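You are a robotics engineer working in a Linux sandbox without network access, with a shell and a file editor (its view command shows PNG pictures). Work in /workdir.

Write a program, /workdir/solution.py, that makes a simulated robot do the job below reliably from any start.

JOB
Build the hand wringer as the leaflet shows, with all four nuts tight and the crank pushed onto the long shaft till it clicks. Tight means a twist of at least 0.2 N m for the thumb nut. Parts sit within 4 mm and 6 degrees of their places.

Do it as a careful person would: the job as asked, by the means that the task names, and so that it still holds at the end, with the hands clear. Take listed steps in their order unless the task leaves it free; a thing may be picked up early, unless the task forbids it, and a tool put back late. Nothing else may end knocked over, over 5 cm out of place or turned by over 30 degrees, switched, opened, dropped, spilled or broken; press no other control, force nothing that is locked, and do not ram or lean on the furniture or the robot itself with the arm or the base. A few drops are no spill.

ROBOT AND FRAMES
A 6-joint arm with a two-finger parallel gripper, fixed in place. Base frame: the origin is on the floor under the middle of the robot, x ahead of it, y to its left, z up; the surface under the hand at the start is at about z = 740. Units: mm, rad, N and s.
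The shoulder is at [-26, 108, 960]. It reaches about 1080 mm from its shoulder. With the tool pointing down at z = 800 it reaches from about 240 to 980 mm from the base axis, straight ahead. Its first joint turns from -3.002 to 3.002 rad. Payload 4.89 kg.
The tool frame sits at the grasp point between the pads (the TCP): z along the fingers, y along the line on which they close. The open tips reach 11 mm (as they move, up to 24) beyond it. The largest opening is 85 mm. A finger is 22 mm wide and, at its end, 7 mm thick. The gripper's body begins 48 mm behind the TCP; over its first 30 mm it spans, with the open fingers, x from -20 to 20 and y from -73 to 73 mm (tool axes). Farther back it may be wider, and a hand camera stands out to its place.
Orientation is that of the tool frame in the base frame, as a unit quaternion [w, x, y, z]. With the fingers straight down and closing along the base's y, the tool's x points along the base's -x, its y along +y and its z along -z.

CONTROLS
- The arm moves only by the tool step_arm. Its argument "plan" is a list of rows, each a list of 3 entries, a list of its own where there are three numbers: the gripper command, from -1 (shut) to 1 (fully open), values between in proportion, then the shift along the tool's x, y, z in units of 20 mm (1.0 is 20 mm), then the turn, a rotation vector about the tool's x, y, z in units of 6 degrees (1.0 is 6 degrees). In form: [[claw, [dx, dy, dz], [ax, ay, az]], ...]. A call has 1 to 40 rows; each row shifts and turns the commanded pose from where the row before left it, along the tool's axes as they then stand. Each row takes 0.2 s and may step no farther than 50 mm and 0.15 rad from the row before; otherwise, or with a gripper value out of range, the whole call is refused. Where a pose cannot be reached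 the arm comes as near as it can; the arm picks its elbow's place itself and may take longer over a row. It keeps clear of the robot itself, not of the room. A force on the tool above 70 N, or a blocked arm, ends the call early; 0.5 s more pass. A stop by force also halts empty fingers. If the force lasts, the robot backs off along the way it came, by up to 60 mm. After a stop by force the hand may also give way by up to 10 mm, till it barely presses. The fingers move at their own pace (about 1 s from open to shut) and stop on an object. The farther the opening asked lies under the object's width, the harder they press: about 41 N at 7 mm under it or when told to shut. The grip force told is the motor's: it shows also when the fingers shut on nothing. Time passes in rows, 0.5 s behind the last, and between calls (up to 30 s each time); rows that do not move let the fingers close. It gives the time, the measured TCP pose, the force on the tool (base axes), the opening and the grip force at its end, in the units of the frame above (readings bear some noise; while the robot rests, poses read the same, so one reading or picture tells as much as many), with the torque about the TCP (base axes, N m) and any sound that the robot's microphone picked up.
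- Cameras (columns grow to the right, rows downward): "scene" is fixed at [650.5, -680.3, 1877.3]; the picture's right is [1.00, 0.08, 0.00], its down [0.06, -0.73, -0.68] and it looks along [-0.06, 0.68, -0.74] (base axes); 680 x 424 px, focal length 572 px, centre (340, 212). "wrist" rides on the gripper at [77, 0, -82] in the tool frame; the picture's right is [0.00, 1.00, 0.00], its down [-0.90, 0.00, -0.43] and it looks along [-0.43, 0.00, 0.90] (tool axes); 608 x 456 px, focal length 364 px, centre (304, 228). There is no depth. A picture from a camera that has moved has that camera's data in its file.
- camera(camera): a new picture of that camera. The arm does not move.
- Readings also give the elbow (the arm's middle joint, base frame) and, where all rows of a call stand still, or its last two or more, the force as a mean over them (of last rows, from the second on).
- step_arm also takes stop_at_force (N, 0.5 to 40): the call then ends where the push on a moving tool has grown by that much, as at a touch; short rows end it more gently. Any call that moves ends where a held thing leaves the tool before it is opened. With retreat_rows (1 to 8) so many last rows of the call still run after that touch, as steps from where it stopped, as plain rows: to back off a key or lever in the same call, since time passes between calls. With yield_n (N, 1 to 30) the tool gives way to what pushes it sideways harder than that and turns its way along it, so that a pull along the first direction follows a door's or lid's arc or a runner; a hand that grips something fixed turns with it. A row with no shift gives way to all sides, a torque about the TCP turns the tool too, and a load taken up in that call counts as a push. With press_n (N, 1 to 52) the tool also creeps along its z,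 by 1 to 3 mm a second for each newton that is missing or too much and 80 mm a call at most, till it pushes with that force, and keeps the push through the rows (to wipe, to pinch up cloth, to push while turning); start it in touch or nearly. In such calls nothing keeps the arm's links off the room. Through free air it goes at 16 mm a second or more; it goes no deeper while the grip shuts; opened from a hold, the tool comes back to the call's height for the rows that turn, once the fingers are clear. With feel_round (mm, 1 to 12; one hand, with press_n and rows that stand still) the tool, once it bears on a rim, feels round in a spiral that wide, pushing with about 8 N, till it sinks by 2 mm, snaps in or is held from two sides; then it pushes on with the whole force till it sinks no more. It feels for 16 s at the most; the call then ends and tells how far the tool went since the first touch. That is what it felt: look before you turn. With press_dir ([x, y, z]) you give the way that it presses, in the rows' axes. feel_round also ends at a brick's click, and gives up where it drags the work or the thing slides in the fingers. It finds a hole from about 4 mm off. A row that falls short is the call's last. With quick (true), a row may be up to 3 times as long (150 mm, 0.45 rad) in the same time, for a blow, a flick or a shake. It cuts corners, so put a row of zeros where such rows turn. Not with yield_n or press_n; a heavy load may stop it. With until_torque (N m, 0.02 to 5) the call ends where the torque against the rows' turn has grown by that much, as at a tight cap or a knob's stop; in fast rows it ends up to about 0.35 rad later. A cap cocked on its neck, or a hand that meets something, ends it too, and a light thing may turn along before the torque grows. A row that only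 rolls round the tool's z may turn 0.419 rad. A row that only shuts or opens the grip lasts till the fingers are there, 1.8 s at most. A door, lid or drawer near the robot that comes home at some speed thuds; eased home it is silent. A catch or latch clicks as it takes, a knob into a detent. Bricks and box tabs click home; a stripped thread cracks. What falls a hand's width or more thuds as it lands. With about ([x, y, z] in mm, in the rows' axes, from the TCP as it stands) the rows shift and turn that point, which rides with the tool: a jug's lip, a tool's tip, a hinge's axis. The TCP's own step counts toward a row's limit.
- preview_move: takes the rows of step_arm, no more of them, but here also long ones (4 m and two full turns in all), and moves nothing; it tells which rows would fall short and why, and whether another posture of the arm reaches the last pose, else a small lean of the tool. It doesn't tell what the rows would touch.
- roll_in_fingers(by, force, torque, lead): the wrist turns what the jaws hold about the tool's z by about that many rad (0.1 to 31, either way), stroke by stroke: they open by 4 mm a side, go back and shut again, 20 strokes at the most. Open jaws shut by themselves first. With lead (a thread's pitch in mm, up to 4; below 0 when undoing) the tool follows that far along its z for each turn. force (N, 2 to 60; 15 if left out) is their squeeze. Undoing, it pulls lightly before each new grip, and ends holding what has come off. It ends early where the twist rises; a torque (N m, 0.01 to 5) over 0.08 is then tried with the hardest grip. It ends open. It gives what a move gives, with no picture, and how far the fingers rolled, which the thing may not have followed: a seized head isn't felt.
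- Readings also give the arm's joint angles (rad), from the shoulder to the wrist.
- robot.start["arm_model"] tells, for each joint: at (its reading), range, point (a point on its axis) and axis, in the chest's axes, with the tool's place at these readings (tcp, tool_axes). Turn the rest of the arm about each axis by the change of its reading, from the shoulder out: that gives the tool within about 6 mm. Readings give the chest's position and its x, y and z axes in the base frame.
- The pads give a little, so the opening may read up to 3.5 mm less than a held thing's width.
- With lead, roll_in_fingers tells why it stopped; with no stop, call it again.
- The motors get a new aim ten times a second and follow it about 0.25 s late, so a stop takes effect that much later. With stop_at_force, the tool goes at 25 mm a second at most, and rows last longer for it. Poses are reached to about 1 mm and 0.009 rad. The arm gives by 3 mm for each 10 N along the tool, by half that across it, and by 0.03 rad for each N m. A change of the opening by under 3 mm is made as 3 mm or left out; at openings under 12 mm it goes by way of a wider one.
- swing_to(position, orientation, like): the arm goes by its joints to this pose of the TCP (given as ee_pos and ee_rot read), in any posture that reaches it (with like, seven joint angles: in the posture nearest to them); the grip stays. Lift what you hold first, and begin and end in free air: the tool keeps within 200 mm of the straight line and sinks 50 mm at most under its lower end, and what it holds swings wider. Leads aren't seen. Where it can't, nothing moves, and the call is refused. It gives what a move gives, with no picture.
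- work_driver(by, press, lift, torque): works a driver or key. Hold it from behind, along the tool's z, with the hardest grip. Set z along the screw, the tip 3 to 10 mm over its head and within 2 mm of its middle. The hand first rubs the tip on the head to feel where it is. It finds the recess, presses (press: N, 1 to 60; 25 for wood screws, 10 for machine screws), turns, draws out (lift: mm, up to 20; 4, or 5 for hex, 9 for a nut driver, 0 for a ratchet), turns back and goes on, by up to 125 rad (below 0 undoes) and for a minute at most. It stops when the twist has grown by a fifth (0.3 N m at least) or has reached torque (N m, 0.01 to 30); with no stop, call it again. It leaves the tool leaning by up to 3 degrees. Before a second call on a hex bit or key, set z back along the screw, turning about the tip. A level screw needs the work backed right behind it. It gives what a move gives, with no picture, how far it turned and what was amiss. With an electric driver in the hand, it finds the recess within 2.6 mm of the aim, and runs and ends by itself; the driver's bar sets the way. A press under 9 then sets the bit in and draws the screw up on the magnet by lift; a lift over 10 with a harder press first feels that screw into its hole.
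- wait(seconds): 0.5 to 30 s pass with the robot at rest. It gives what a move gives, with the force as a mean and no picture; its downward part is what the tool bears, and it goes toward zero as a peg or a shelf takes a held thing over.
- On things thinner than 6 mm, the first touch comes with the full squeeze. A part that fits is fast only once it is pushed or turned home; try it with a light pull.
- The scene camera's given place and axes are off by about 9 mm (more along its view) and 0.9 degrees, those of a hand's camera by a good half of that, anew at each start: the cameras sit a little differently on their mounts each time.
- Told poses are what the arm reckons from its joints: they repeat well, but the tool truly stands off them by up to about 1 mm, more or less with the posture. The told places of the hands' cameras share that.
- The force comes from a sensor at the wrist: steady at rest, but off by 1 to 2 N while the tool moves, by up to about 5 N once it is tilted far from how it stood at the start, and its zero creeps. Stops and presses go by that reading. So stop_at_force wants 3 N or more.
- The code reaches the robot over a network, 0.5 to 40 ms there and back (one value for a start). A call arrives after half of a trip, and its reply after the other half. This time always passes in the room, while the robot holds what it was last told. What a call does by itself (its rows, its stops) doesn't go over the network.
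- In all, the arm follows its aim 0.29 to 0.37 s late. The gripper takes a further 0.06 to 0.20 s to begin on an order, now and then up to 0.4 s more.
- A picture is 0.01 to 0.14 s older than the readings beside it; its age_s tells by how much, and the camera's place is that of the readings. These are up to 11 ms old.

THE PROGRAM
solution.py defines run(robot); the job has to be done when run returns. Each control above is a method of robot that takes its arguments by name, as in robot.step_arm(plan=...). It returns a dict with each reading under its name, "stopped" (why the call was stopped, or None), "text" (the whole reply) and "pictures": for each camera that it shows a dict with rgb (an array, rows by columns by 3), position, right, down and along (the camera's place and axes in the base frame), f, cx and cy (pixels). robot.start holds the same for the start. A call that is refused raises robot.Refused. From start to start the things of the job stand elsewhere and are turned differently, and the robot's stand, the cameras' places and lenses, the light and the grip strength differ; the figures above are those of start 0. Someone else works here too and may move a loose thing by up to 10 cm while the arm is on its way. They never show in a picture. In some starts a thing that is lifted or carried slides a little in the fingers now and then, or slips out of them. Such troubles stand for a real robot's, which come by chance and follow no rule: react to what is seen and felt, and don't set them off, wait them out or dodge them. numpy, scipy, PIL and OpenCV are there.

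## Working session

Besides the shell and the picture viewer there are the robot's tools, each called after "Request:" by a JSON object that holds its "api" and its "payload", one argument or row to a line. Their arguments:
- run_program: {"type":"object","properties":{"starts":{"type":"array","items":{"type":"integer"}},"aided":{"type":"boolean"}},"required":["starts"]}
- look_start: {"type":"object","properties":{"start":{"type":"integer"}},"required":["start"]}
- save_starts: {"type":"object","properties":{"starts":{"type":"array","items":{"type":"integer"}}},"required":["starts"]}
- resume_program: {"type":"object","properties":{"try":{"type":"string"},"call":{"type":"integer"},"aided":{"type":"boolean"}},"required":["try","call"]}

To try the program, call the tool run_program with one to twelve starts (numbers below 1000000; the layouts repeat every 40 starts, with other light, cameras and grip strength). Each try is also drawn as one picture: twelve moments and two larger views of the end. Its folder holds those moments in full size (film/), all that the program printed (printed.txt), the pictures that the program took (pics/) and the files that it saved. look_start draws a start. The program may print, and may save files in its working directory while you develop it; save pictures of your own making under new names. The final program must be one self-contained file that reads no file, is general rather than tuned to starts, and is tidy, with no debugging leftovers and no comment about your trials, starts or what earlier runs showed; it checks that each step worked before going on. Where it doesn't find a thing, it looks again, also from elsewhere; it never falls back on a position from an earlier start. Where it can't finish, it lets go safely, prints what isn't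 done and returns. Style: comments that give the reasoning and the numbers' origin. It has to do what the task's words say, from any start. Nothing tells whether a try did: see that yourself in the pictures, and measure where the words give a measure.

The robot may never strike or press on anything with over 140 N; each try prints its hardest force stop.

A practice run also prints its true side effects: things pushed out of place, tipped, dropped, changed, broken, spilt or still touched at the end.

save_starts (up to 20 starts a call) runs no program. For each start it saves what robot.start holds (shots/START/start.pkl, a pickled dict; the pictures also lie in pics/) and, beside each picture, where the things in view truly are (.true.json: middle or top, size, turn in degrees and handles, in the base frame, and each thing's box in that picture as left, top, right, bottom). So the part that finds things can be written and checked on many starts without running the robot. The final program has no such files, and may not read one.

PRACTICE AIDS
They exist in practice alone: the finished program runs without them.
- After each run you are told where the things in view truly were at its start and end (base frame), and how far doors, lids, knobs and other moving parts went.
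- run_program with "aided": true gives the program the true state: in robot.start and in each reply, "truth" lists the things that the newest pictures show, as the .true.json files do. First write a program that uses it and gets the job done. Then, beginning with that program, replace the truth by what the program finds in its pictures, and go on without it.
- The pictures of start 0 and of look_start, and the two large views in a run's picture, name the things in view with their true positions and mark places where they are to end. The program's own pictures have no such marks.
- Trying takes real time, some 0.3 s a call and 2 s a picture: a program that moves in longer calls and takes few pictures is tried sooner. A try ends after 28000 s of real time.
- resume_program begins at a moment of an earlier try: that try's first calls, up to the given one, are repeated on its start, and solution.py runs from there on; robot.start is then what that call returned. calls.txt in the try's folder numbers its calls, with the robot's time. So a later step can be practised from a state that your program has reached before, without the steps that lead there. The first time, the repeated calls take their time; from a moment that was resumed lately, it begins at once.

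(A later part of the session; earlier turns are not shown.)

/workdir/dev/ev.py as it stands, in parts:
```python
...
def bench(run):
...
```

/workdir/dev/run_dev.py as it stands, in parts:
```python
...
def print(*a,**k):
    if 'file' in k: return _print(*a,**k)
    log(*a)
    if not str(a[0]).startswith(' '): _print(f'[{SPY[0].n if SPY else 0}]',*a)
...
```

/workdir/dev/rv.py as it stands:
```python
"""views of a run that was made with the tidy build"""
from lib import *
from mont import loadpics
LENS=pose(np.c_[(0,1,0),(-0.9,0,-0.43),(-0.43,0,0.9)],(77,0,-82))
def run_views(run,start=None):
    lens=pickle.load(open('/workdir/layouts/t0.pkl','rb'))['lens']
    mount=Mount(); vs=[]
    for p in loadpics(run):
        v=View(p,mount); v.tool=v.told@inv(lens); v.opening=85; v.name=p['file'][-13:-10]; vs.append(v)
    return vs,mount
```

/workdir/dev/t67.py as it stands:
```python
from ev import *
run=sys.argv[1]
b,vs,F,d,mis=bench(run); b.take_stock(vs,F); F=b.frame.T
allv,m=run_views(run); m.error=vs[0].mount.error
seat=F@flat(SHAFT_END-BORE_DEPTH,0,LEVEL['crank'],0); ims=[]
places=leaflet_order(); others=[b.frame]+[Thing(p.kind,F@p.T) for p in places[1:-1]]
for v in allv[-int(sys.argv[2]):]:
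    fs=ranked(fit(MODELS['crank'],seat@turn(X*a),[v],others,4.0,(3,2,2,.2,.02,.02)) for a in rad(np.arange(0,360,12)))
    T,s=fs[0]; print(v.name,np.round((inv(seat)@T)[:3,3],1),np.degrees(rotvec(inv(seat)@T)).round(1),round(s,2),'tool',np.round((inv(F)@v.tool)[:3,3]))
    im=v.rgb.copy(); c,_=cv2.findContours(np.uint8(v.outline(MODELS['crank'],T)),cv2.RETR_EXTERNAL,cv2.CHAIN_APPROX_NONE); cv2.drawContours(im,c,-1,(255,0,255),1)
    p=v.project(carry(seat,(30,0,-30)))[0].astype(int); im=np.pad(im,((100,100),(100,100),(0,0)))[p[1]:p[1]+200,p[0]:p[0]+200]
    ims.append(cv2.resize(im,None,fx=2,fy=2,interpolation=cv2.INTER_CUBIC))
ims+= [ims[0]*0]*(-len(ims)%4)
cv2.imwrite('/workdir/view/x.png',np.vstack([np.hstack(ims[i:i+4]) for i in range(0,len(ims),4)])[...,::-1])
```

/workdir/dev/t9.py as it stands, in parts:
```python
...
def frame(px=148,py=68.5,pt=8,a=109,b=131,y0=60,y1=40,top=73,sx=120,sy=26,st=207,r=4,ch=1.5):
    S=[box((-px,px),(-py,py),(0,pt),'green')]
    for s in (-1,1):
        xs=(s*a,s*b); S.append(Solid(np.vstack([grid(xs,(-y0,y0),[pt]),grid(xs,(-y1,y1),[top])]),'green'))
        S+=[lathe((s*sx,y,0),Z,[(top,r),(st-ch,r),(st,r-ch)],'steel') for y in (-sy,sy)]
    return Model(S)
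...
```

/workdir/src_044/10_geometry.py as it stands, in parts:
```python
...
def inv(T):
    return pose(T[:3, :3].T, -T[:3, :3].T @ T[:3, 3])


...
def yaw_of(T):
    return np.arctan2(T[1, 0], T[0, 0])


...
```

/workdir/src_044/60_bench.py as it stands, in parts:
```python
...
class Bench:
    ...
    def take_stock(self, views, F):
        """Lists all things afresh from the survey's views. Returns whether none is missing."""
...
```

Request:
{"api": "run_program", "payload": {
  "starts": [168,169,170,171,172,173,174,175,176,177]
}}

```text
start 168: the program ran to its end; ended at 1928 s after 874 calls; force stops 0; side effects: none; picture: runs/044_start168/film.png
truly, at the start (base frame, mm): lower bearing block middle [531.0, 367.0, 749.0], turned 13.0 degrees; middle bearing block middle [743.0, 609.0, 762.0], turned -154.0 degrees; upper bearing block middle [397.0, 481.0, 754.0], turned -3.0 degrees; rubber buffer middle [828.0, 538.0, 750.0], turned -139.0 degrees; lower bearing block middle [598.0, 307.0, 749.0], turned -126.0 degrees; middle bearing block middle [895.0, 362.0, 762.0], turned -64.0 degrees; upper bearing block middle [774.0, 97.0, 754.0], turned -176.0 degrees; rubber buffer middle [623.0, 374.0, 750.0], turned -7.0 degrees; drive roller middle [449.0, 702.0, 768.0], turned -43.0 degrees; pressure roller middle [399.0, 767.0, 768.0], turned -43.0 degrees; top bar middle [514.0, 631.0, 746.0], turned 40.0 degrees; drip pan middle [1040.0, 319.0, 753.0], turned -88.0 degrees; thumb nut middle [595.0, 416.0, 748.0], turned 107.0 degrees; thumb nut middle [694.0, 325.0, 748.0], turned -12.0 degrees; thumb nut middle [700.0, 212.0, 748.0], turned -14.0 degrees; thumb nut middle [764.0, 279.0, 748.0], turned -1.0 degrees
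truly, at the end (base frame, mm): lower bearing block middle [781.0, 400.0, 824.0], turned -46.0 degrees; middle bearing block middle [781.0, 401.0, 855.0], turned 135.0 degrees; upper bearing block middle [611.0, 569.0, 892.0], turned -45.0 degrees; rubber buffer middle [783.0, 400.0, 904.0], turned 174.0 degrees; lower bearing block middle [612.0, 570.0, 824.0], turned -44.0 degrees; middle bearing block middle [612.0, 570.0, 855.0], turned -45.0 degrees; upper bearing block middle [782.0, 400.0, 891.0], turned -45.0 degrees; drive roller middle [706.0, 476.0, 832.0], turned -135.0 degrees; pressure roller middle [695.0, 486.0, 876.0], turned -135.0 degrees; top bar middle [697.0, 485.0, 921.0], turned -45.0 degrees; drip pan middle [696.0, 483.0, 761.0], turned -45.0 degrees; thumb nut middle [763.0, 381.0, 934.0], turned -75.0 degrees; thumb nut middle [800.0, 418.0, 934.0], turned -69.0 degrees; thumb nut middle [593.0, 551.0, 935.0], turned 17.0 degrees; wringer crank middle [828.0, 354.0, 799.0], turned -146.0 degrees
Trying again, since the fingers did not get hold of the top bar.
The wringer is built.

start 169: the program ran to its end; ended at 1774 s after 805 calls; force stops 0; side effects: none; picture: runs/044_start169/film.png
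truly, at the start (base frame, mm): lower bearing block middle [435.0, 454.0, 749.0], turned -77.0 degrees; middle bearing block middle [502.0, 333.0, 762.0], turned -100.0 degrees; upper bearing block middle [664.0, 638.0, 754.0], turned 170.0 degrees; rubber buffer middle [807.0, 266.0, 750.0], turned -13.0 degrees; lower bearing block middle [297.0, 484.0, 749.0], turned -126.0 degrees; middle bearing block middle [558.0, 415.0, 762.0], turned -162.0 degrees; upper bearing block middle [620.0, 299.0, 754.0], turned -140.0 degrees; rubber buffer middle [760.0, 588.0, 750.0], turned 128.0 degrees; drive roller middle [360.0, 674.0, 768.0], turned -45.0 degrees; pressure roller middle [311.0, 741.0, 768.0], turned -45.0 degrees; top bar middle [429.0, 607.0, 746.0], turned 46.0 degrees; drip pan middle [968.0, 325.0, 753.0], turned -19.0 degrees; thumb nut middle [728.0, 297.0, 748.0], turned -131.0 degrees; thumb nut middle [587.0, 220.0, 748.0], turned -57.0 degrees; thumb nut middle [697.0, 89.0, 748.0], turned 22.0 degrees; thumb nut middle [817.0, 384.0, 748.0], turned -110.0 degrees
truly, at the end (base frame, mm): lower bearing block middle [541.0, 570.0, 824.0], turned -45.0 degrees; middle bearing block middle [541.0, 570.0, 855.0], turned -45.0 degrees; upper bearing block middle [541.0, 569.0, 892.0], turned 135.0 degrees; rubber buffer middle [541.0, 569.0, 905.0], turned 23.0 degrees; lower bearing block middle [710.0, 400.0, 824.0], turned -45.0 degrees; middle bearing block middle [711.0, 401.0, 855.0], turned 135.0 degrees; upper bearing block middle [711.0, 400.0, 891.0], turned -45.0 degrees; rubber buffer middle [712.0, 400.0, 904.0], turned 59.0 degrees; drive roller middle [634.0, 477.0, 832.0], turned -135.0 degrees; pressure roller middle [627.0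, 485.0, 876.0], turned -135.0 degrees; top bar middle [626.0, 485.0, 921.0], turned -45.0 degrees; drip pan middle [626.0, 484.0, 761.0], turned -45.0 degrees; thumb nut middle [692.0, 381.0, 934.0], turned 163.0 degrees; thumb nut middle [523.0, 551.0, 935.0], turned -35.0 degrees; thumb nut middle [729.0, 418.0, 934.0], turned -34.0 degrees; thumb nut middle [559.0, 588.0, 935.0], turned -115.0 degrees
The wringer is built.

start 170: the program ran to its end; ended at 1961 s after 916 calls; force stops 0; side effects: none; picture: runs/044_start170/film.png
truly, at the start (base frame, mm): lower bearing block middle [353.0, 512.0, 749.0], turned 130.0 degrees; middle bearing block middle [399.0, 489.0, 762.0], turned 151.0 degrees; upper bearing block middle [780.0, 261.0, 754.0], turned -157.0 degrees; rubber buffer middle [552.0, 417.0, 750.0], turned -23.0 degrees; lower bearing block middle [458.0, 546.0, 749.0], turned 37.0 degrees; middle bearing block middle [674.0, 300.0, 762.0], turned -64.0 degrees; upper bearing block middle [508.0, 481.0, 754.0], turned -58.0 degrees; rubber buffer middle [726.0, 127.0, 750.0], turned -1.0 degrees; drive roller middle [335.0, 725.0, 768.0], turned -45.0 degrees; pressure roller middle [287.0, 792.0, 768.0], turned -45.0 degrees; top bar middle [440.0, 692.0, 746.0], turned -141.0 degrees; drip pan middle [960.0, 503.0, 753.0], turned 32.0 degrees; thumb nut middle [577.0, 260.0, 748.0], turned 102.0 degrees; thumb nut middle [793.0, 560.0, 748.0], turned -85.0 degrees; thumb nut middle [634.0, 341.0, 748.0], turned 91.0 degrees; thumb nut middle [517.0, 380.0, 748.0], turned 159.0 degrees
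truly, at the end (base frame, mm): lower bearing block middle [541.0, 640.0, 824.0], turned 135.0 degrees; middle bearing block middle [711.0, 470.0, 855.0], turned 135.0 degrees; upper bearing block middle [710.0, 469.0, 892.0], turned -45.0 degrees; rubber buffer middle [710.0, 469.0, 905.0], turned 0.0 degrees; lower bearing block middle [711.0, 470.0, 824.0], turned -45.0 degrees; middle bearing block middle [541.0, 639.0, 855.0], turned -45.0 degrees; upper bearing block middle [540.0, 640.0, 891.0], turned -45.0 degrees; drive roller middle [635.0, 547.0, 832.0], turned -135.0 degrees; pressure roller middle [627.0, 553.0, 876.0], turned -135.0 degrees; top bar middle [625.0, 555.0, 921.0], turned 135.0 degrees; drip pan middle [625.0, 555.0, 761.0], turned -45.0 degrees; thumb nut middle [729.0, 489.0, 935.0], turned -148.0 degrees; thumb nut middle [692.0, 452.0, 935.0], turned -102.0 degrees; wringer crank middle [757.0, 424.0, 799.0], turned -134.0 degrees
The wringer is built.

start 171: the program ran to its end; ended at 1810 s after 834 calls; force stops 0; side effects: none; picture: runs/044_start171/film.png
truly, at the start (base frame, mm): lower bearing block middle [395.0, -319.0, 749.0], turned -12.0 degrees; middle bearing block middle [462.0, -245.0, 762.0], turned 44.0 degrees; upper bearing block middle [496.0, -339.0, 754.0], turned 11.0 degrees; rubber buffer middle [418.0, -433.0, 750.0], turned -88.0 degrees; lower bearing block middle [424.0, -159.0, 749.0], turned 35.0 degrees; middle bearing block middle [495.0, -432.0, 762.0], turned 34.0 degrees; upper bearing block middle [797.0, -397.0, 754.0], turned 125.0 degrees; rubber buffer middle [798.0, -560.0, 750.0], turned -74.0 degrees; drive roller middle [555.0, 34.0, 768.0], turned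 -97.0 degrees; pressure roller middle [578.0, 113.0, 768.0], turned -97.0 degrees; top bar middle [580.0, -65.0, 746.0], turned 0.0 degrees; drip pan middle [648.0, -656.0, 753.0], turned -85.0 degrees; thumb nut middle [575.0, -499.0, 748.0], turned 82.0 degrees; thumb nut middle [502.0, -551.0, 748.0], turned -175.0 degrees; thumb nut middle [370.0, -391.0, 748.0], turned 116.0 degrees; thumb nut middle [451.0, -545.0, 748.0], turned -18.0 degrees
truly, at the end (base frame, mm): lower bearing block middle [634.0, -420.0, 824.0], turned 90.0 degrees; middle bearing block middle [635.0, -420.0, 855.0], turned 90.0 degrees; upper bearing block middle [635.0, -180.0, 892.0], turned 90.0 degrees; lower bearing block middle [636.0, -179.0, 824.0], turned 90.0 degrees; middle bearing block middle [635.0, -179.0, 855.0], turned 90.0 degrees; upper bearing block middle [635.0, -419.0, 891.0], turned 90.0 degrees; rubber buffer middle [635.0, -419.0, 904.0], turned -22.0 degrees; drive roller middle [636.0, -311.0, 832.0], turned 180.0 degrees; pressure roller middle [636.0, -300.0, 876.0], turned 180.0 degrees; top bar middle [636.0, -300.0, 921.0], turned -90.0 degrees; drip pan middle [635.0, -299.0, 761.0], turned -90.0 degrees; thumb nut middle [661.0, -420.0, 934.0], turned 111.0 degrees; thumb nut middle [609.0, -420.0, 934.0], turned 66.0 degrees; wringer crank middle [633.0, -484.0, 799.0], turned 179.0 degrees
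Trying again, since the fingers did not get hold of the nut.
The wringer is built.

start 172: the program ran to its end; ended at 1982 s after 882 calls; force stops 0; side effects: none; picture: runs/044_start172/film.png
truly, at the start (base frame, mm): lower bearing block middle [486.0, 434.0, 749.0], turned -96.0 degrees; middle bearing block middle [542.0, 288.0, 762.0], turned 23.0 degrees; upper bearing block middle [825.0, 562.0, 754.0], turned 54.0 degrees; rubber buffer middle [744.0, 87.0, 750.0], turned 121.0 degrees; lower bearing block middle [380.0, 401.0, 749.0], turned 43.0 degrees; middle bearing block middle [647.0, 311.0, 762.0], turned -24.0 degrees; upper bearing block middle [604.0, 216.0, 754.0], turned 13.0 degrees; rubber buffer middle [1011.0, 399.0, 750.0], turned 169.0 degrees; drive roller middle [352.0, 679.0, 768.0], turned -42.0 degrees; pressure roller middle [301.0, 744.0, 768.0], turned -42.0 degrees; top bar middle [456.0, 622.0, 746.0], turned 40.0 degrees; drip pan middle [856.0, 289.0, 753.0], turned -35.0 degrees; thumb nut middle [651.0, 158.0, 748.0], turned 75.0 degrees; thumb nut middle [711.0, 266.0, 748.0], turned 114.0 degrees; thumb nut middle [668.0, 79.0, 748.0], turned 155.0 degrees; thumb nut middle [902.0, 103.0, 748.0], turned 85.0 degrees
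truly, at the end (base frame, mm): lower bearing block middle [541.0, 570.0, 824.0], turned -45.0 degrees; middle bearing block middle [711.0, 400.0, 855.0], turned 135.0 degrees; upper bearing block middle [711.0, 400.0, 891.0], turned 135.0 degrees; lower bearing block middle [711.0, 401.0, 824.0], turned 135.0 degrees; middle bearing block middle [541.0, 570.0, 855.0], turned -45.0 degrees; rubber buffer middle [711.0, 399.0, 904.0], turned -127.0 degrees; drive roller middle [635.0, 477.0, 832.0], turned -135.0 degrees; pressure roller middle [627.0, 484.0, 876.0], turned -135.0 degrees; top bar middle [626.0, 485.0, 921.0], turned -45.0 degrees; drip pan middle [626.0, 485.0, 761.0], turned -45.0 degrees; thumb nut middle [692.0, 381.0, 934.0], turned 73.0 degrees; thumb nut middle [729.0, 418.0, 934.0], turned 23.0 degrees; wringer crank middle [758.0, 356.0, 799.0], turned 46.0 degrees
Trying again, since the part has left the fingers.
Trying again, since the part has left the fingers.
Trying again, since the part has left the fingers.
The wringer is built.

start 173: the program ran to its end; ended at 1975 s after 911 calls; force stops 0; side effects: none; picture: runs/044_start173/film.png
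truly, at the start (base frame, mm): lower bearing block middle [450.0, 610.0, 749.0], turned -42.0 degrees; middle bearing block middle [509.0, 499.0, 762.0], turned -43.0 degrees; upper bearing block middle [607.0, 477.0, 754.0], turned 161.0 degrees; rubber buffer middle [654.0, 326.0, 750.0], turned -83.0 degrees; lower bearing block middle [493.0, 564.0, 749.0], turned 100.0 degrees; middle bearing block middle [517.0, 427.0, 762.0], turned -39.0 degrees; upper bearing block middle [807.0, 435.0, 754.0], turned -138.0 degrees; rubber buffer middle [806.0, 669.0, 750.0], turned -18.0 degrees; drive roller middle [365.0, 762.0, 768.0], turned -46.0 degrees; pressure roller middle [318.0, 830.0, 768.0], turned -46.0 degrees; top bar middle [467.0, 726.0, 746.0], turned 47.0 degrees; drip pan middle [930.0, 515.0, 753.0], turned -40.0 degrees; thumb nut middle [663.0, 406.0, 748.0], turned -6.0 degrees; thumb nut middle [771.0, 387.0, 748.0], turned -125.0 degrees; thumb nut middle [761.0, 245.0, 748.0], turned -2.0 degrees; thumb nut middle [705.0, 300.0, 748.0], turned -51.0 degrees
truly, at the end (base frame, mm): lower bearing block middle [576.0, 675.0, 824.0], turned -45.0 degrees; middle bearing block middle [576.0, 675.0, 855.0], turned -45.0 degrees; upper bearing block middle [576.0, 675.0, 892.0], turned 135.0 degrees; rubber buffer middle [744.0, 505.0, 904.0], turned -65.0 degrees; lower bearing block middle [746.0, 505.0, 824.0], turned 135.0 degrees; middle bearing block middle [746.0, 505.0, 855.0], turned -45.0 degrees; upper bearing block middle [745.0, 506.0, 891.0], turned 135.0 degrees; rubber buffer middle [576.0, 675.0, 905.0], turned -23.0 degrees; drive roller middle [670.0, 582.0, 832.0], turned -135.0 degrees; pressure roller middle [661.0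, 591.0, 876.0], turned -135.0 degrees; top bar middle [661.0, 592.0, 921.0], turned -45.0 degrees; drip pan middle [660.0, 591.0, 761.0], turned 135.0 degrees; thumb nut middle [764.0, 524.0, 934.0], turned -178.0 degrees; thumb nut middle [595.0, 694.0, 935.0], turned -160.0 degrees; thumb nut middle [728.0, 487.0, 934.0], turned -118.0 degrees; thumb nut middle [558.0, 657.0, 935.0], turned -32.0 degrees
Trying again, since the fingers did not get hold of the buffer.
Trying again, since the nut has shifted too far in the fingers.
Trying again, since the nut has shifted too far in the fingers.
Trying again, since the nut has shifted too far in the fingers.
Trying again, since the nut has shifted too far in the fingers.
The wringer is built.

start 174: the program ran to its end; ended at 1772 s after 806 calls; force stops 0; side effects: none; picture: runs/044_start174/film.png
truly, at the start (base frame, mm): lower bearing block middle [281.0, 435.0, 749.0], turned 104.0 degrees; middle bearing block middle [559.0, 198.0, 762.0], turned 99.0 degrees; upper bearing block middle [448.0, 390.0, 754.0], turned -1.0 degrees; rubber buffer middle [510.0, 316.0, 750.0], turned -114.0 degrees; lower bearing block middle [356.0, 334.0, 749.0], turned 38.0 degrees; middle bearing block middle [690.0, 612.0, 762.0], turned -76.0 degrees; upper bearing block middle [600.0, 285.0, 754.0], turned 9.0 degrees; rubber buffer middle [449.0, 293.0, 750.0], turned 98.0 degrees; drive roller middle [277.0, 664.0, 768.0], turned -44.0 degrees; pressure roller middle [228.0, 730.0, 768.0], turned -44.0 degrees; top bar middle [392.0, 645.0, 746.0], turned 44.0 degrees; drip pan middle [888.0, 371.0, 753.0], turned 51.0 degrees; thumb nut middle [472.0, 242.0, 748.0], turned -133.0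 degrees; thumb nut middle [774.0, 406.0, 748.0], turned -20.0 degrees; thumb nut middle [616.0, 116.0, 748.0], turned 167.0 degrees; thumb nut middle [780.0, 105.0, 748.0], turned 116.0 degrees
truly, at the end (base frame, mm): lower bearing block middle [471.0, 570.0, 824.0], turned 136.0 degrees; middle bearing block middle [470.0, 570.0, 855.0], turned 135.0 degrees; upper bearing block middle [471.0, 570.0, 892.0], turned -45.0 degrees; rubber buffer middle [640.0, 400.0, 904.0], turned -84.0 degrees; lower bearing block middle [640.0, 400.0, 824.0], turned 135.0 degrees; middle bearing block middle [640.0, 401.0, 855.0], turned -45.0 degrees; upper bearing block middle [640.0, 400.0, 891.0], turned -45.0 degrees; drive roller middle [564.0, 477.0, 832.0], turned -135.0 degrees; pressure roller middle [555.0, 486.0, 876.0], turned -135.0 degrees; top bar middle [555.0, 485.0, 921.0], turned -45.0 degrees; drip pan middle [555.0, 484.0, 761.0], turned -45.0 degrees; thumb nut middle [452.0, 551.0, 935.0], turned -117.0 degrees; thumb nut middle [658.0, 418.0, 934.0], turned -106.0 degrees; thumb nut middle [489.0, 588.0, 935.0], turned 172.0 degrees; thumb nut middle [621.0, 381.0, 934.0], turned 66.0 degrees; wringer crank middle [686.0, 354.0, 799.0], turned -139.0 degrees
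The wringer is built.

start 175: the program ran to its end; ended at 1893 s after 831 calls; force stops 0; side effects: none; picture: runs/044_start175/film.png
truly, at the start (base frame, mm): lower bearing block middle [320.0, 547.0, 749.0], turned -62.0 degrees; middle bearing block middle [493.0, 540.0, 762.0], turned -123.0 degrees; upper bearing block middle [575.0, 433.0, 754.0], turned -144.0 degrees; rubber buffer middle [500.0, 389.0, 750.0], turned 51.0 degrees; lower bearing block middle [420.0, 482.0, 749.0], turned -65.0 degrees; middle bearing block middle [766.0, 389.0, 762.0], turned -162.0 degrees; upper bearing block middle [752.0, 608.0, 754.0], turned -17.0 degrees; rubber buffer middle [788.0, 455.0, 750.0], turned 156.0 degrees; drive roller middle [390.0, 785.0, 768.0], turned -44.0 degrees; pressure roller middle [341.0, 851.0, 768.0], turned -44.0 degrees; top bar middle [469.0, 713.0, 746.0], turned 34.0 degrees; drip pan middle [932.0, 531.0, 753.0], turned -24.0 degrees; thumb nut middle [656.0, 310.0, 748.0], turned 2.0 degrees; thumb nut middle [731.0, 147.0, 748.0], turned 58.0 degrees; thumb nut middle [884.0, 340.0, 748.0], turned -117.0 degrees; thumb nut middle [573.0, 328.0, 748.0], turned 54.0 degrees
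truly, at the end (base frame, mm): lower bearing block middle [711.0, 470.0, 824.0], turned -45.0 degrees; middle bearing block middle [541.0, 640.0, 855.0], turned -45.0 degrees; upper bearing block middle [541.0, 640.0, 892.0], turned -45.0 degrees; lower bearing block middle [541.0, 640.0, 824.0], turned -45.0 degrees; middle bearing block middle [711.0, 471.0, 855.0], turned 135.0 degrees; upper bearing block middle [711.0, 471.0, 891.0], turned 135.0 degrees; rubber buffer middle [712.0, 470.0, 904.0], turned 172.0 degrees; drive roller middle [635.0, 547.0, 832.0], turned -135.0 degrees; pressure roller middle [627.0, 556.0, 876.0], turned -135.0 degrees; top bar middle [627.0, 555.0, 921.0], turned -45.0 degrees; drip pan middle [626.0, 555.0, 761.0], turned -45.0 degrees; thumb nut middle [692.0, 452.0, 934.0], turned 176.0 degrees; thumb nut middle [729.0, 489.0, 934.0], turned -26.0 degrees; wringer crank middle [756.0, 424.0, 799.0], turned -136.0 degrees
Trying again, since the part has left the fingers.
The wringer is built.

start 176: the program ran to its end; ended at 1941 s after 901 calls; force stops 0; side effects: none; picture: runs/044_start176/film.png
truly, at the start (base frame, mm): lower bearing block middle [623.0, 347.0, 749.0], turned 106.0 degrees; middle bearing block middle [684.0, 642.0, 762.0], turned -179.0 degrees; upper bearing block middle [877.0, 577.0, 754.0], turned -34.0 degrees; rubber buffer middle [738.0, 294.0, 750.0], turned -49.0 degrees; lower bearing block middle [501.0, 406.0, 749.0], turned -141.0 degrees; middle bearing block middle [555.0, 280.0, 762.0], turned 66.0 degrees; upper bearing block middle [644.0, 217.0, 754.0], turned 140.0 degrees; rubber buffer middle [817.0, 300.0, 750.0], turned 136.0 degrees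; drive roller middle [413.0, 655.0, 768.0], turned -42.0 degrees; pressure roller middle [361.0, 719.0, 768.0], turned -42.0 degrees; top bar middle [527.0, 639.0, 746.0], turned -139.0 degrees; drip pan middle [973.0, 354.0, 753.0], turned 19.0 degrees; thumb nut middle [690.0, 181.0, 748.0], turned 95.0 degrees; thumb nut middle [706.0, 247.0, 748.0], turned 132.0 degrees; thumb nut middle [757.0, 161.0, 748.0], turned -164.0 degrees; thumb nut middle [1018.0, 141.0, 748.0], turned -64.0 degrees
truly, at the end (base frame, mm): lower bearing block middle [781.0, 400.0, 824.0], turned 135.0 degrees; middle bearing block middle [782.0, 399.0, 855.0], turned 135.0 degrees; upper bearing block middle [781.0, 399.0, 892.0], turned -45.0 degrees; lower bearing block middle [611.0, 570.0, 824.0], turned -44.0 degrees; middle bearing block middle [611.0, 568.0, 855.0], turned 135.0 degrees; rubber buffer middle [781.0, 398.0, 905.0], turned 152.0 degrees; drive roller middle [706.0, 476.0, 832.0], turned -135.0 degrees; pressure roller middle [697.0, 483.0, 876.0], turned -135.0 degrees; top bar middle [696.0, 485.0, 921.0], turned 135.0 degrees; drip pan middle [696.0, 484.0, 761.0], turned -45.0 degrees; thumb nut middle [763.0, 381.0, 935.0], turned -130.0 degrees; thumb nut middle [800.0, 418.0, 935.0], turned -108.0 degrees; wringer crank middle [828.0, 353.0, 799.0], turned -134.0 degrees
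Trying again, since the part has left the fingers.
Trying again, since the part has left the fingers.
The wringer is built.

start 177: the program ran to its end; ended at 1856 s after 836 calls; force stops 0; side effects: none; picture: runs/044_start177/film.png
truly, at the start (base frame, mm): lower bearing block middle [289.0, 536.0, 749.0], turned 156.0 degrees; middle bearing block middle [511.0, 454.0, 762.0], turned 35.0 degrees; upper bearing block middle [614.0, 369.0, 754.0], turned 34.0 degrees; rubber buffer middle [284.0, 453.0, 750.0], turned -146.0 degrees; lower bearing block middle [407.0, 453.0, 749.0], turned 151.0 degrees; middle bearing block middle [463.0, 402.0, 762.0], turned -41.0 degrees; upper bearing block middle [525.0, 337.0, 754.0], turned 53.0 degrees; rubber buffer middle [752.0, 565.0, 750.0], turned -65.0 degrees; drive roller middle [346.0, 743.0, 768.0], turned -42.0 degrees; pressure roller middle [295.0, 807.0, 768.0], turned -42.0 degrees; top bar middle [425.0, 689.0, 746.0], turned 41.0 degrees; drip pan middle [859.0, 502.0, 753.0], turned 68.0 degrees; thumb nut middle [792.0, 386.0, 748.0], turned -66.0 degrees; thumb nut middle [598.0, 269.0, 748.0], turned -15.0 degrees; thumb nut middle [714.0, 328.0, 748.0], turned -171.0 degrees; thumb nut middle [714.0, 399.0, 748.0], turned -162.0 degrees
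truly, at the end (base frame, mm): lower bearing block middle [505.0, 605.0, 824.0], turned 135.0 degrees; middle bearing block middle [675.0, 436.0, 855.0], turned 135.0 degrees; upper bearing block middle [676.0, 435.0, 891.0], turned 135.0 degrees; rubber buffer middle [676.0, 435.0, 904.0], turned -157.0 degrees; lower bearing block middle [676.0, 435.0, 824.0], turned 135.0 degrees; middle bearing block middle [506.0, 606.0, 855.0], turned -45.0 degrees; upper bearing block middle [505.0, 605.0, 892.0], turned 134.0 degrees; drive roller middle [599.0, 513.0, 832.0], turned -135.0 degrees; pressure roller middle [590.0, 521.0, 876.0], turned -135.0 degrees; top bar middle [591.0, 521.0, 921.0], turned -45.0 degrees; drip pan middle [590.0, 520.0, 761.0], turned -45.0 degrees; thumb nut middle [694.0, 453.0, 934.0], turned -149.0 degrees; thumb nut middle [657.0, 416.0, 934.0], turned -72.0 degrees; thumb nut middle [524.0, 623.0, 935.0], turned -178.0 degrees; thumb nut middle [487.0, 586.0, 935.0], turned 121.0 degrees; wringer crank middle [721.0, 391.0, 799.0], turned -144.0 degrees
The wringer is built.
```

```bash
cd /workdir/dev && export OMP_NUM_THREADS=1 OPENBLAS_NUM_THREADS=1 && for s in 168 169 170 171 172 173 174 175 176 177; do echo -n "$s "; python t67.py 044_start$s 1; done; ls ../runs/044_start173/film; python - <<'E'
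import cv2,numpy as np,glob
ims=[]
for s in range(168,178):
    im=cv2.imread(f'/workdir/runs/044_start{s}/film.png')[400:600,640:1280]
    cv2.putText(im,str(s),(280,20),0,0.7,(0,255,255),2); ims.append(cv2.resize(im,None,fx=1.5,fy=1.5,interpolation=cv2.INTER_CUBIC))
cv2.imwrite('/workdir/view/ends.png',np.vstack([np.hstack(ims[i:i+2]) for i in range(0,10,2)]))
E
```

```text
168 937 [-0.   0.1 -0.2] [ 0.2  0.2 -0. ] 0.79 tool [187.  -6. 287.]
169 866 [-0.5  0.8 -0.4] [-0.1  0.3 -0. ] 0.75 tool [188.  -6. 288.]
170 978 [ 1.   0.9 -0.5] [-1.5  0.3 -0.1] 0.76 tool [187.  -6. 288.]
171 895 [-0.5  0.1 -0.2] [-2.9  0.2 -0.1] 0.77 tool [187.  -5. 288.]
172 944 [ 0.2  1.2 -0.2] [2.1 0.3 0. ] 0.8 tool [188.  -6. 289.]
173 973 [-0.  -0.6 -0.4] [-0.3  0.3  0.3] 0.76 tool [218. -17. 281.]
174 866 [ 0.4  1.  -0.1] [-0.5  0.1 -0.1] 0.78 tool [186.  -6. 288.]
175 893 [ 0.3  1.1 -0. ] [-2.2  0.   0.1] 0.81 tool [187.  -6. 287.]
176 963 [1.1 0.7 0. ] [-0.7 -0.1  0.1] 0.81 tool [188.  -6. 287.]
177 899 [-0.5  2.  -0.1] [-0.3  0.1  0. ] 0.78 tool [187.  -6. 288.]
00_0s.png
01_63s.png
02_116s.png
03_199s.png
04_327s.png
05_464s.png
06_729s.png
07_950s.png
08_1173s.png
09_1443s.png
10_1688s.png
11_1975s.png
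```

View /workdir/view/ends.png

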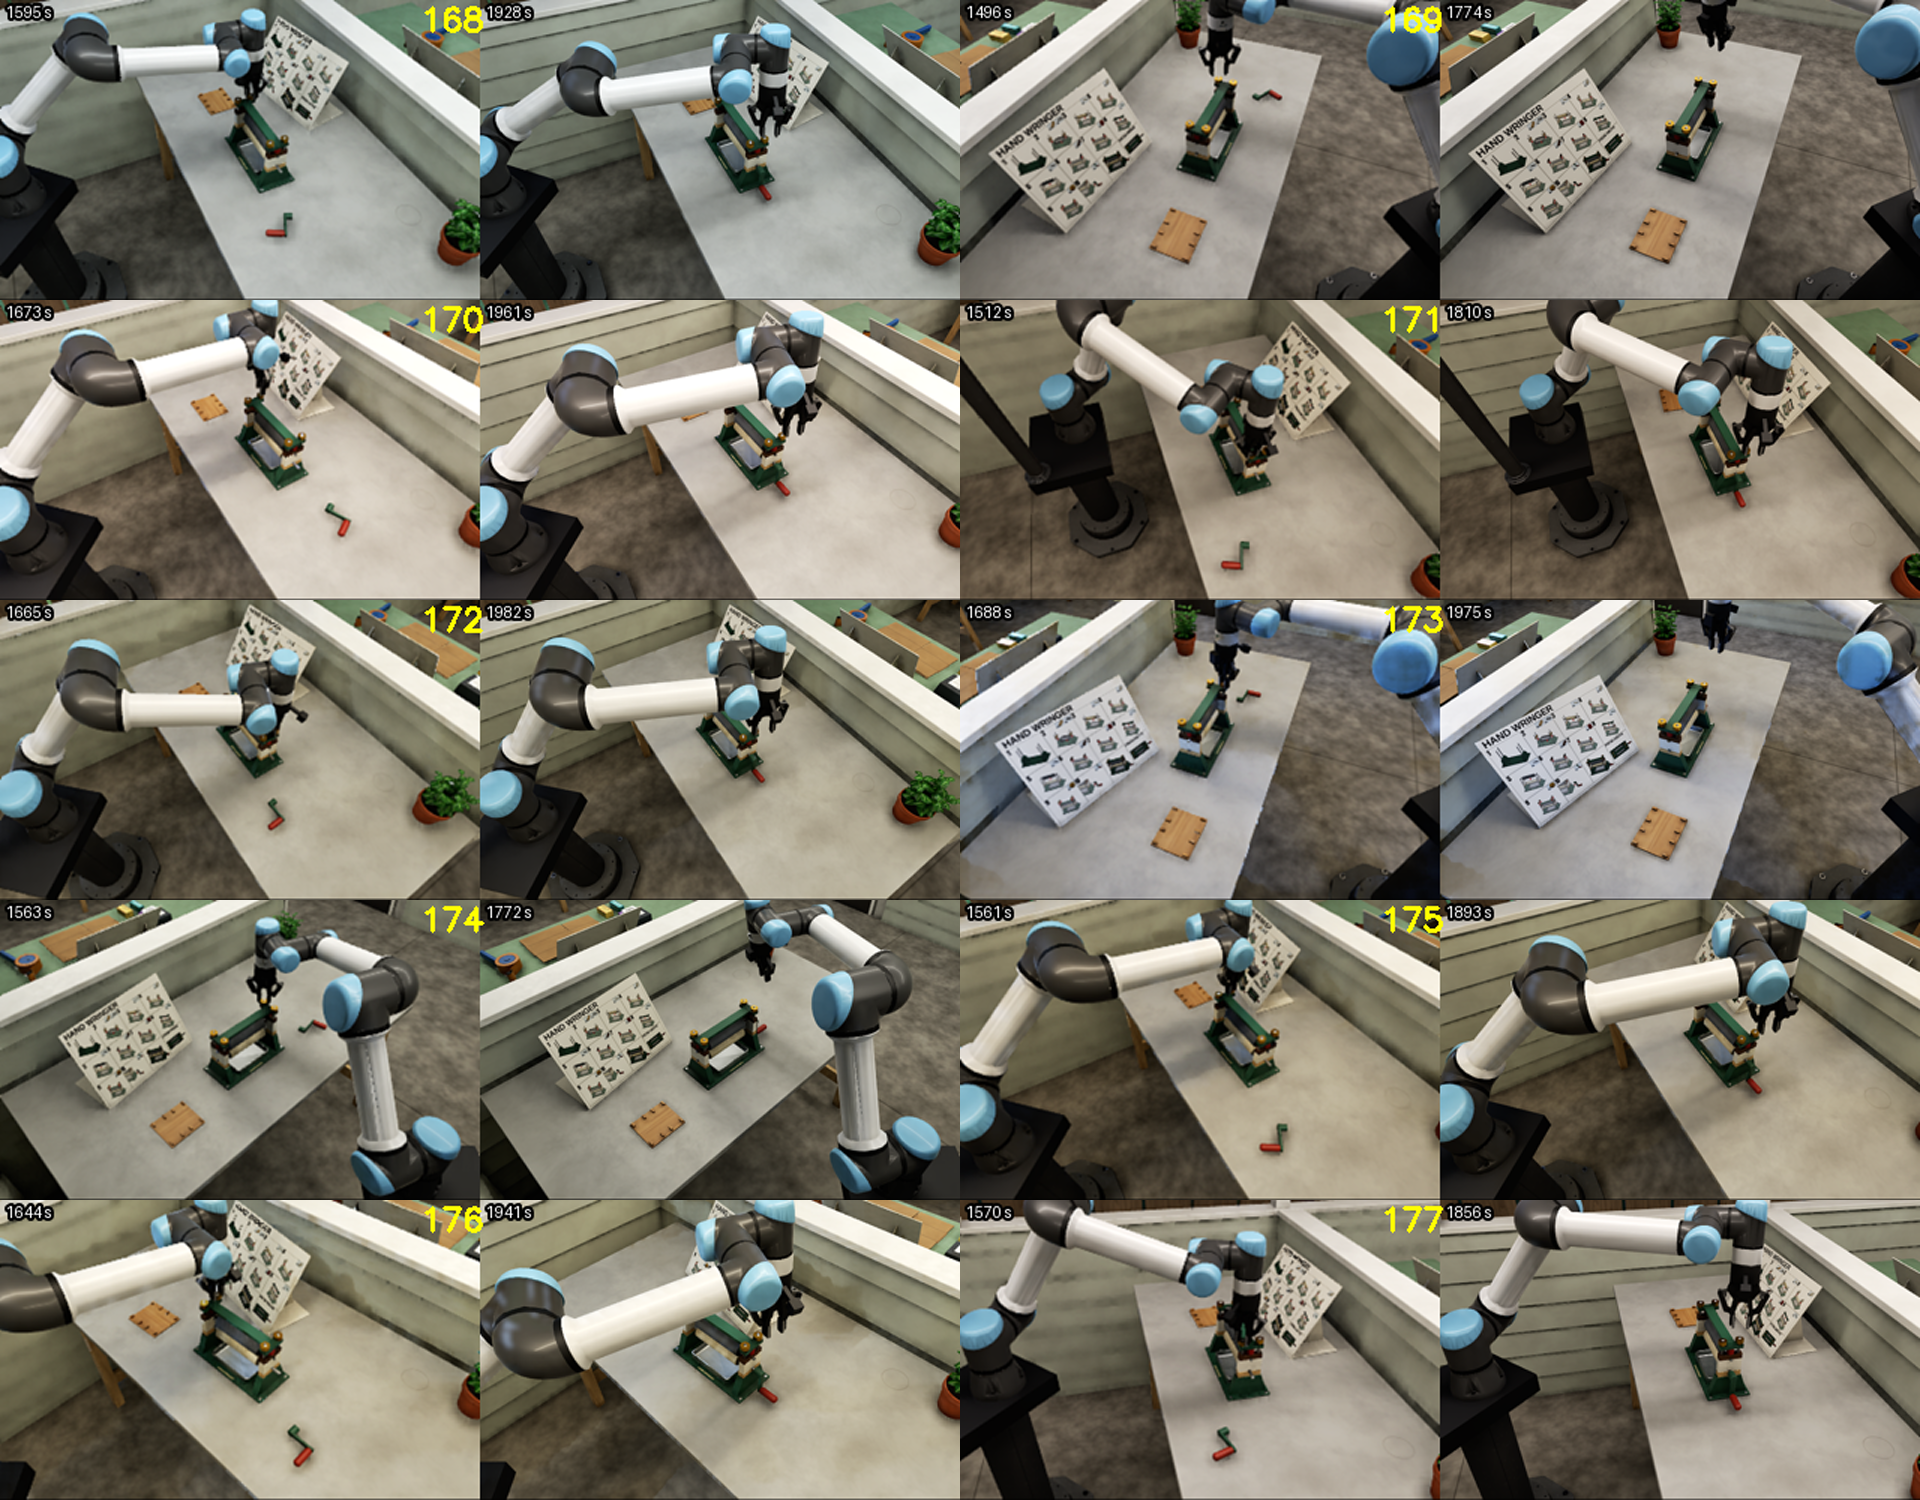

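```bash
cd /workdir/dev && export OMP_NUM_THREADS=1 OPENBLAS_NUM_THREADS=1 && cat > t68.py <<'E'
from ev import *
run=sys.argv[1]
b,vs,F,d,mis=bench(run); b.take_stock(vs,F); F=b.frame.T
allv,m=run_views(run); m.error=vs[0].mount.error
for i,v in enumerate(allv):
    if i>44:
        L=inv(F)@v.tool; print(i,v.name,np.round(L[:3,3]),'lean',round(np.degrees(np.arccos(-L[2,2]))),'yaw',round(np.degrees(yaw_of(L))))
E
python t68.py 044_start173
```

```text
45 296 [ 175. -214.  219.] lean 11 yaw -106
46 298 [ 202. -204.  219.] lean 10 yaw -31
47 300 [ 129. -164.  103.] lean 0 yaw -106
48 308 [ 96.   0. 252.] lean 0 yaw -90
49 316 [120.  -0. 254.] lean 0 yaw -90
50 318 [160. -32. 343.] lean 1 yaw -40
51 321 [-231.  -73.  100.] lean 0 yaw -88
52 329 [-70.   1. 250.] lean 0 yaw -180
53 340 [-33.   1. 252.] lean 0 yaw -180
54 342 [ 316. -173.  102.] lean 0 yaw -124
55 350 [-96.  26. 251.] lean 1 yaw -90
56 353 [  50. -150.   62.] lean 1 yaw -139
57 360 [221. -66. 103.] lean 0 yaw -113
58 368 [-96.  26. 251.] lean 0 yaw -90
59 371 [224. -74.  63.] lean 0 yaw -128
60 378 [  49. -150.  102.] lean 0 yaw -109
61 385 [-96.  25. 251.] lean 0 yaw -90
62 387 [  24. -149.   62.] lean 0 yaw -139
63 395 [225. -74. 103.] lean 0 yaw -112
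64 403 [-97.  27. 251.] lean 0 yaw -90
65 405 [225. -74.  62.] lean 0 yaw -128
66 413 [224. -75. 103.] lean 0 yaw -113
67 421 [-97.  26. 252.] lean 0 yaw -90
68 429 [-120.   27.  256.] lean 0 yaw -90
69 463 [  25. -150.  103.] lean 0 yaw -109
70 470 [137.   4. 253.] lean 0 yaw -120
71 479 [120. -26. 257.] lean 0 yaw -120
72 512 [ 136. -121.  103.] lean 6 yaw -117
73 520 [154.   6. 249.] lean 6 yaw 150
74 528 [120.  26. 257.] lean 6 yaw 150
75 562 [ 237. -174.  103.] lean 0 yaw -128
76 569 [-120.    9.  252.] lean 1 yaw -90
77 578 [-120.  -25.  256.] lean 1 yaw -90
78 580 [-81. -59. 384.] lean 1 yaw -40
79 953 [303. -53. 102.] lean 12 yaw -91
80 960 [197. -14. 103.] lean 51 yaw 9
81 973 [218. -17. 281.] lean 0 yaw -20
```

```bash
cd /workdir && wc -l solution.py && python dev/lint.py; ls; ls runs/044_start173 | head -20; diff -rq src src_044 && echo same_src; cat runs/044_start173/printed.txt | head -40; ls runs/044_start173/pics | sed -n 1,200p | tr '\n' ' '
```

```text
2550 solution.py
unused top ['run']
unused methods []
unused attrs set()
unused local sweep 1065 {'score'}
undefined set()
long []
__pycache__
build.sh
dev
layouts
pics
runs
shots
solution.py
src
src_022
src_023
src_026
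src_028
src_035
src_036
src_037
src_044
start0
view
calls.txt
film
film.png
pics
printed.txt
solution.py
same_src
Trying again, since the fingers did not get hold of the buffer.
Trying again, since the nut has shifted too far in the fingers.
Trying again, since the nut has shifted too far in the fingers.
Trying again, since the nut has shifted too far in the fingers.
Trying again, since the nut has shifted too far in the fingers.
The wringer is built.
000_scene.json 000_scene.png 000_wrist.json 000_wrist.png 003_wrist.json 003_wrist.png 005_wrist.json 005_wrist.png 008_wrist.json 008_wrist.png 010_wrist.json 010_wrist.png 013_wrist.json 013_wrist.png 016_wrist.json 016_wrist.png 018_wrist.json 018_wrist.png 021_wrist.json 021_wrist.png 024_wrist.json 024_wrist.png 034_wrist.json 034_wrist.png 047_wrist.json 047_wrist.png 053_wrist.json 053_wrist.png 063_wrist.json 063_wrist.png 090_wrist.json 090_wrist.png 092_wrist.json 092_wrist.png 101_wrist.json 101_wrist.png 113_wrist.json 113_wrist.png 116_wrist.json 116_wrist.png 124_wrist.json 124_wrist.png 136_wrist.json 136_wrist.png 138_wrist.json 138_wrist.png 148_wrist.json 148_wrist.png 156_wrist.json 156_wrist.png 158_wrist.json 158_wrist.png 166_wrist.json 166_wrist.png 178_wrist.json 178_wrist.png 180_wrist.json 180_wrist.png 188_wrist.json 188_wrist.png 200_wrist.json 200_wrist.png 202_wrist.json 202_wrist.png 211_wrist.json 211_wrist.png 219_wrist.json 219_wrist.png 221_wrist.json 221_wrist.png 229_wrist.json 229_wrist.png 240_wrist.json 240_wrist.png 243_wrist.json 243_wrist.png 251_wrist.json 251_wrist.png 263_wrist.json 263_wrist.png 265_wrist.json 265_wrist.png 273_wrist.json 273_wrist.png 281_wrist.json 281_wrist.png 283_wrist.json 283_wrist.png 286_wrist.json 286_wrist.png 294_wrist.json 294_wrist.png 296_wrist.json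 296_wrist.png 298_wrist.json 298_wrist.png 300_wrist.json 300_wrist.png 308_wrist.json 308_wrist.png 316_wrist.json 316_wrist.png 318_wrist.json 318_wrist.png 321_wrist.json 321_wrist.png 329_wrist.json 329_wrist.png 340_wrist.json 340_wrist.png 342_wrist.json 342_wrist.png 350_wrist.json 350_wrist.png 353_wrist.json 353_wrist.png 360_wrist.json 360_wrist.png 368_wrist.json 368_wrist.png 371_wrist.json 371_wrist.png 378_wrist.json 378_wrist.png 385_wrist.json 385_wrist.png 387_wrist.json 387_wrist.png 395_wrist.json 395_wrist.png 403_wrist.json 403_wrist.png 405_wrist.json 405_wrist.png 413_wrist.json 413_wrist.png 421_wrist.json 421_wrist.png 429_wrist.json 429_wrist.png 463_wrist.json 463_wrist.png 470_wrist.json 470_wrist.png 479_wrist.json 479_wrist.png 512_wrist.json 512_wrist.png 520_wrist.json 520_wrist.png 528_wrist.json 528_wrist.png 562_wrist.json 562_wrist.png 569_wrist.json 569_wrist.png 578_wrist.json 578_wrist.png 580_wrist.json 580_wrist.png 953_wrist.json 953_wrist.png 960_wrist.json 960_wrist.png 973_wrist.json 973_wrist.png 
```

```bash
cd /workdir && grep -n "shifted too far" -B45 -A12 solution.py | head -200
```

```text
2229-class Builder(Handler):
2230-    tight = False  # whether all four nuts are
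2231-
2232-    # ---- putting a part in ----
2233-
2234-    def marks_for(self, place, goal, tool):
2235-        """What the part goes onto, and the tool's poses from which the camera sees that."""
2236-        F = self.frame.T
2237-        if place.kind == "pan" or place.kind in ROLLERS:  # ribs and grooves take up a millimetre
2238-            return [], []
2239-        if place.kind == "crank":
2240-            return [Thing("shaft end", F @ shift((SHAFT_END, 0, LEVEL["crank"])))], []
2241-        if place.kind == "buffer":
2242-            marks = [min((thing for thing in self.things if thing.kind == "upper block"),
2243-                         key=lambda thing: gap(thing.T, goal)[0])]
2244-            nearest = 0
2245-        else:
2246-            holes = carry(goal, [centre for centre, _, _ in self.held.model.holes])
2247-            tips = [tip for tip in carry(F, grid((-STUD_X, STUD_X), (-STUD_Y, STUD_Y), [STUD_TOP]))
2248-                    if np.linalg.norm((holes - tip)[:, :2], axis=1).min() < 3]
2249-            along = carry(inv(tool), tips)[:, 0]
2250-            nearest = along.max()
2251-            marks = [Thing("stud tip", pose(F[:3, :3], tip))
2252-                     for tip, x in zip(tips, along) if x > nearest - 5]
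2253-        # The tool stands aside along its x, so that the part does not hide the nearest stud or pin.
2254-        wanted = {"top bar": 50, "buffer": 30, "nut": 35}.get(place.kind, 58)
2255-        return marks, [tool @ shift(offset) for offset in (X * (nearest - wanted), Y * 24, -Y * 24)]
2256-
2257-    def sight(self, place, goal):
2258-        """Looks at the held part and its place in one picture, so that the arm's and the camera's
2259-        errors cancel. Returns the way in."""
2260-        axis = self.axis_of(place)
2261-        tool = up(goal @ inv(self.in_hand), place.above, axis)
2262-        marks, stands = self.marks_for(place, goal, tool)
2263-        room = self.room().using(self.arm.width, self.held.model, self.in_hand)
2264-        self.go(next((T for T in stands if room.is_clear(T, 6)), tool))
2265-        view = self.picture()
2266-        self.measure(view)
2267-        hiding = [self.held] + ([self.frame] if place.kind == "buffer" else [])
2268-        freedom = (2, 2, 2 * (place.kind == "crank"), 0, 0, 0)  # the roller has play along its axis
2269-        fits = [(mark, *fit(mark.model, mark.T, [view], hiding, 2.0, freedom)) for mark in marks]
2270-        offsets = [T[:3, 3] - mark.T[:3, 3] for mark, T, score in fits if score > 0.45]
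2271-        offset = np.mean(offsets, 0) if offsets else np.zeros(3)
2272-        seated = shift(offset) @ goal @ inv(self.in_hand)
2273-        if not self.can_put(self.room().using(self.hold.width + 8), place, seated, leeway=3.5):
2274:            raise Trouble(f"the {place.kind} has shifted too far in the fingers")
2275-        return Slide(self.arm, seated, axis, Thing(place.kind, goal))
2276-
2277-    def put_on(self, place, goal):
2278-        """Brings the held part onto its seat, lets go and draws back. Returns the way it went."""
2279-        arm = self.arm
2280-        slide = Slide(arm, goal @ inv(self.in_hand), self.axis_of(place), Thing(place.kind, goal))
2281-        try:
2282-            for _ in range(3):
2283-                slide = self.sight(place, goal)
2284-                self.go(slide.at(place.above))
2285-                if (slide.click_home() if place.kind == "crank"
2286-                        else slide.lower(place.ledges, self.lowest(place, slide.seated))):
```

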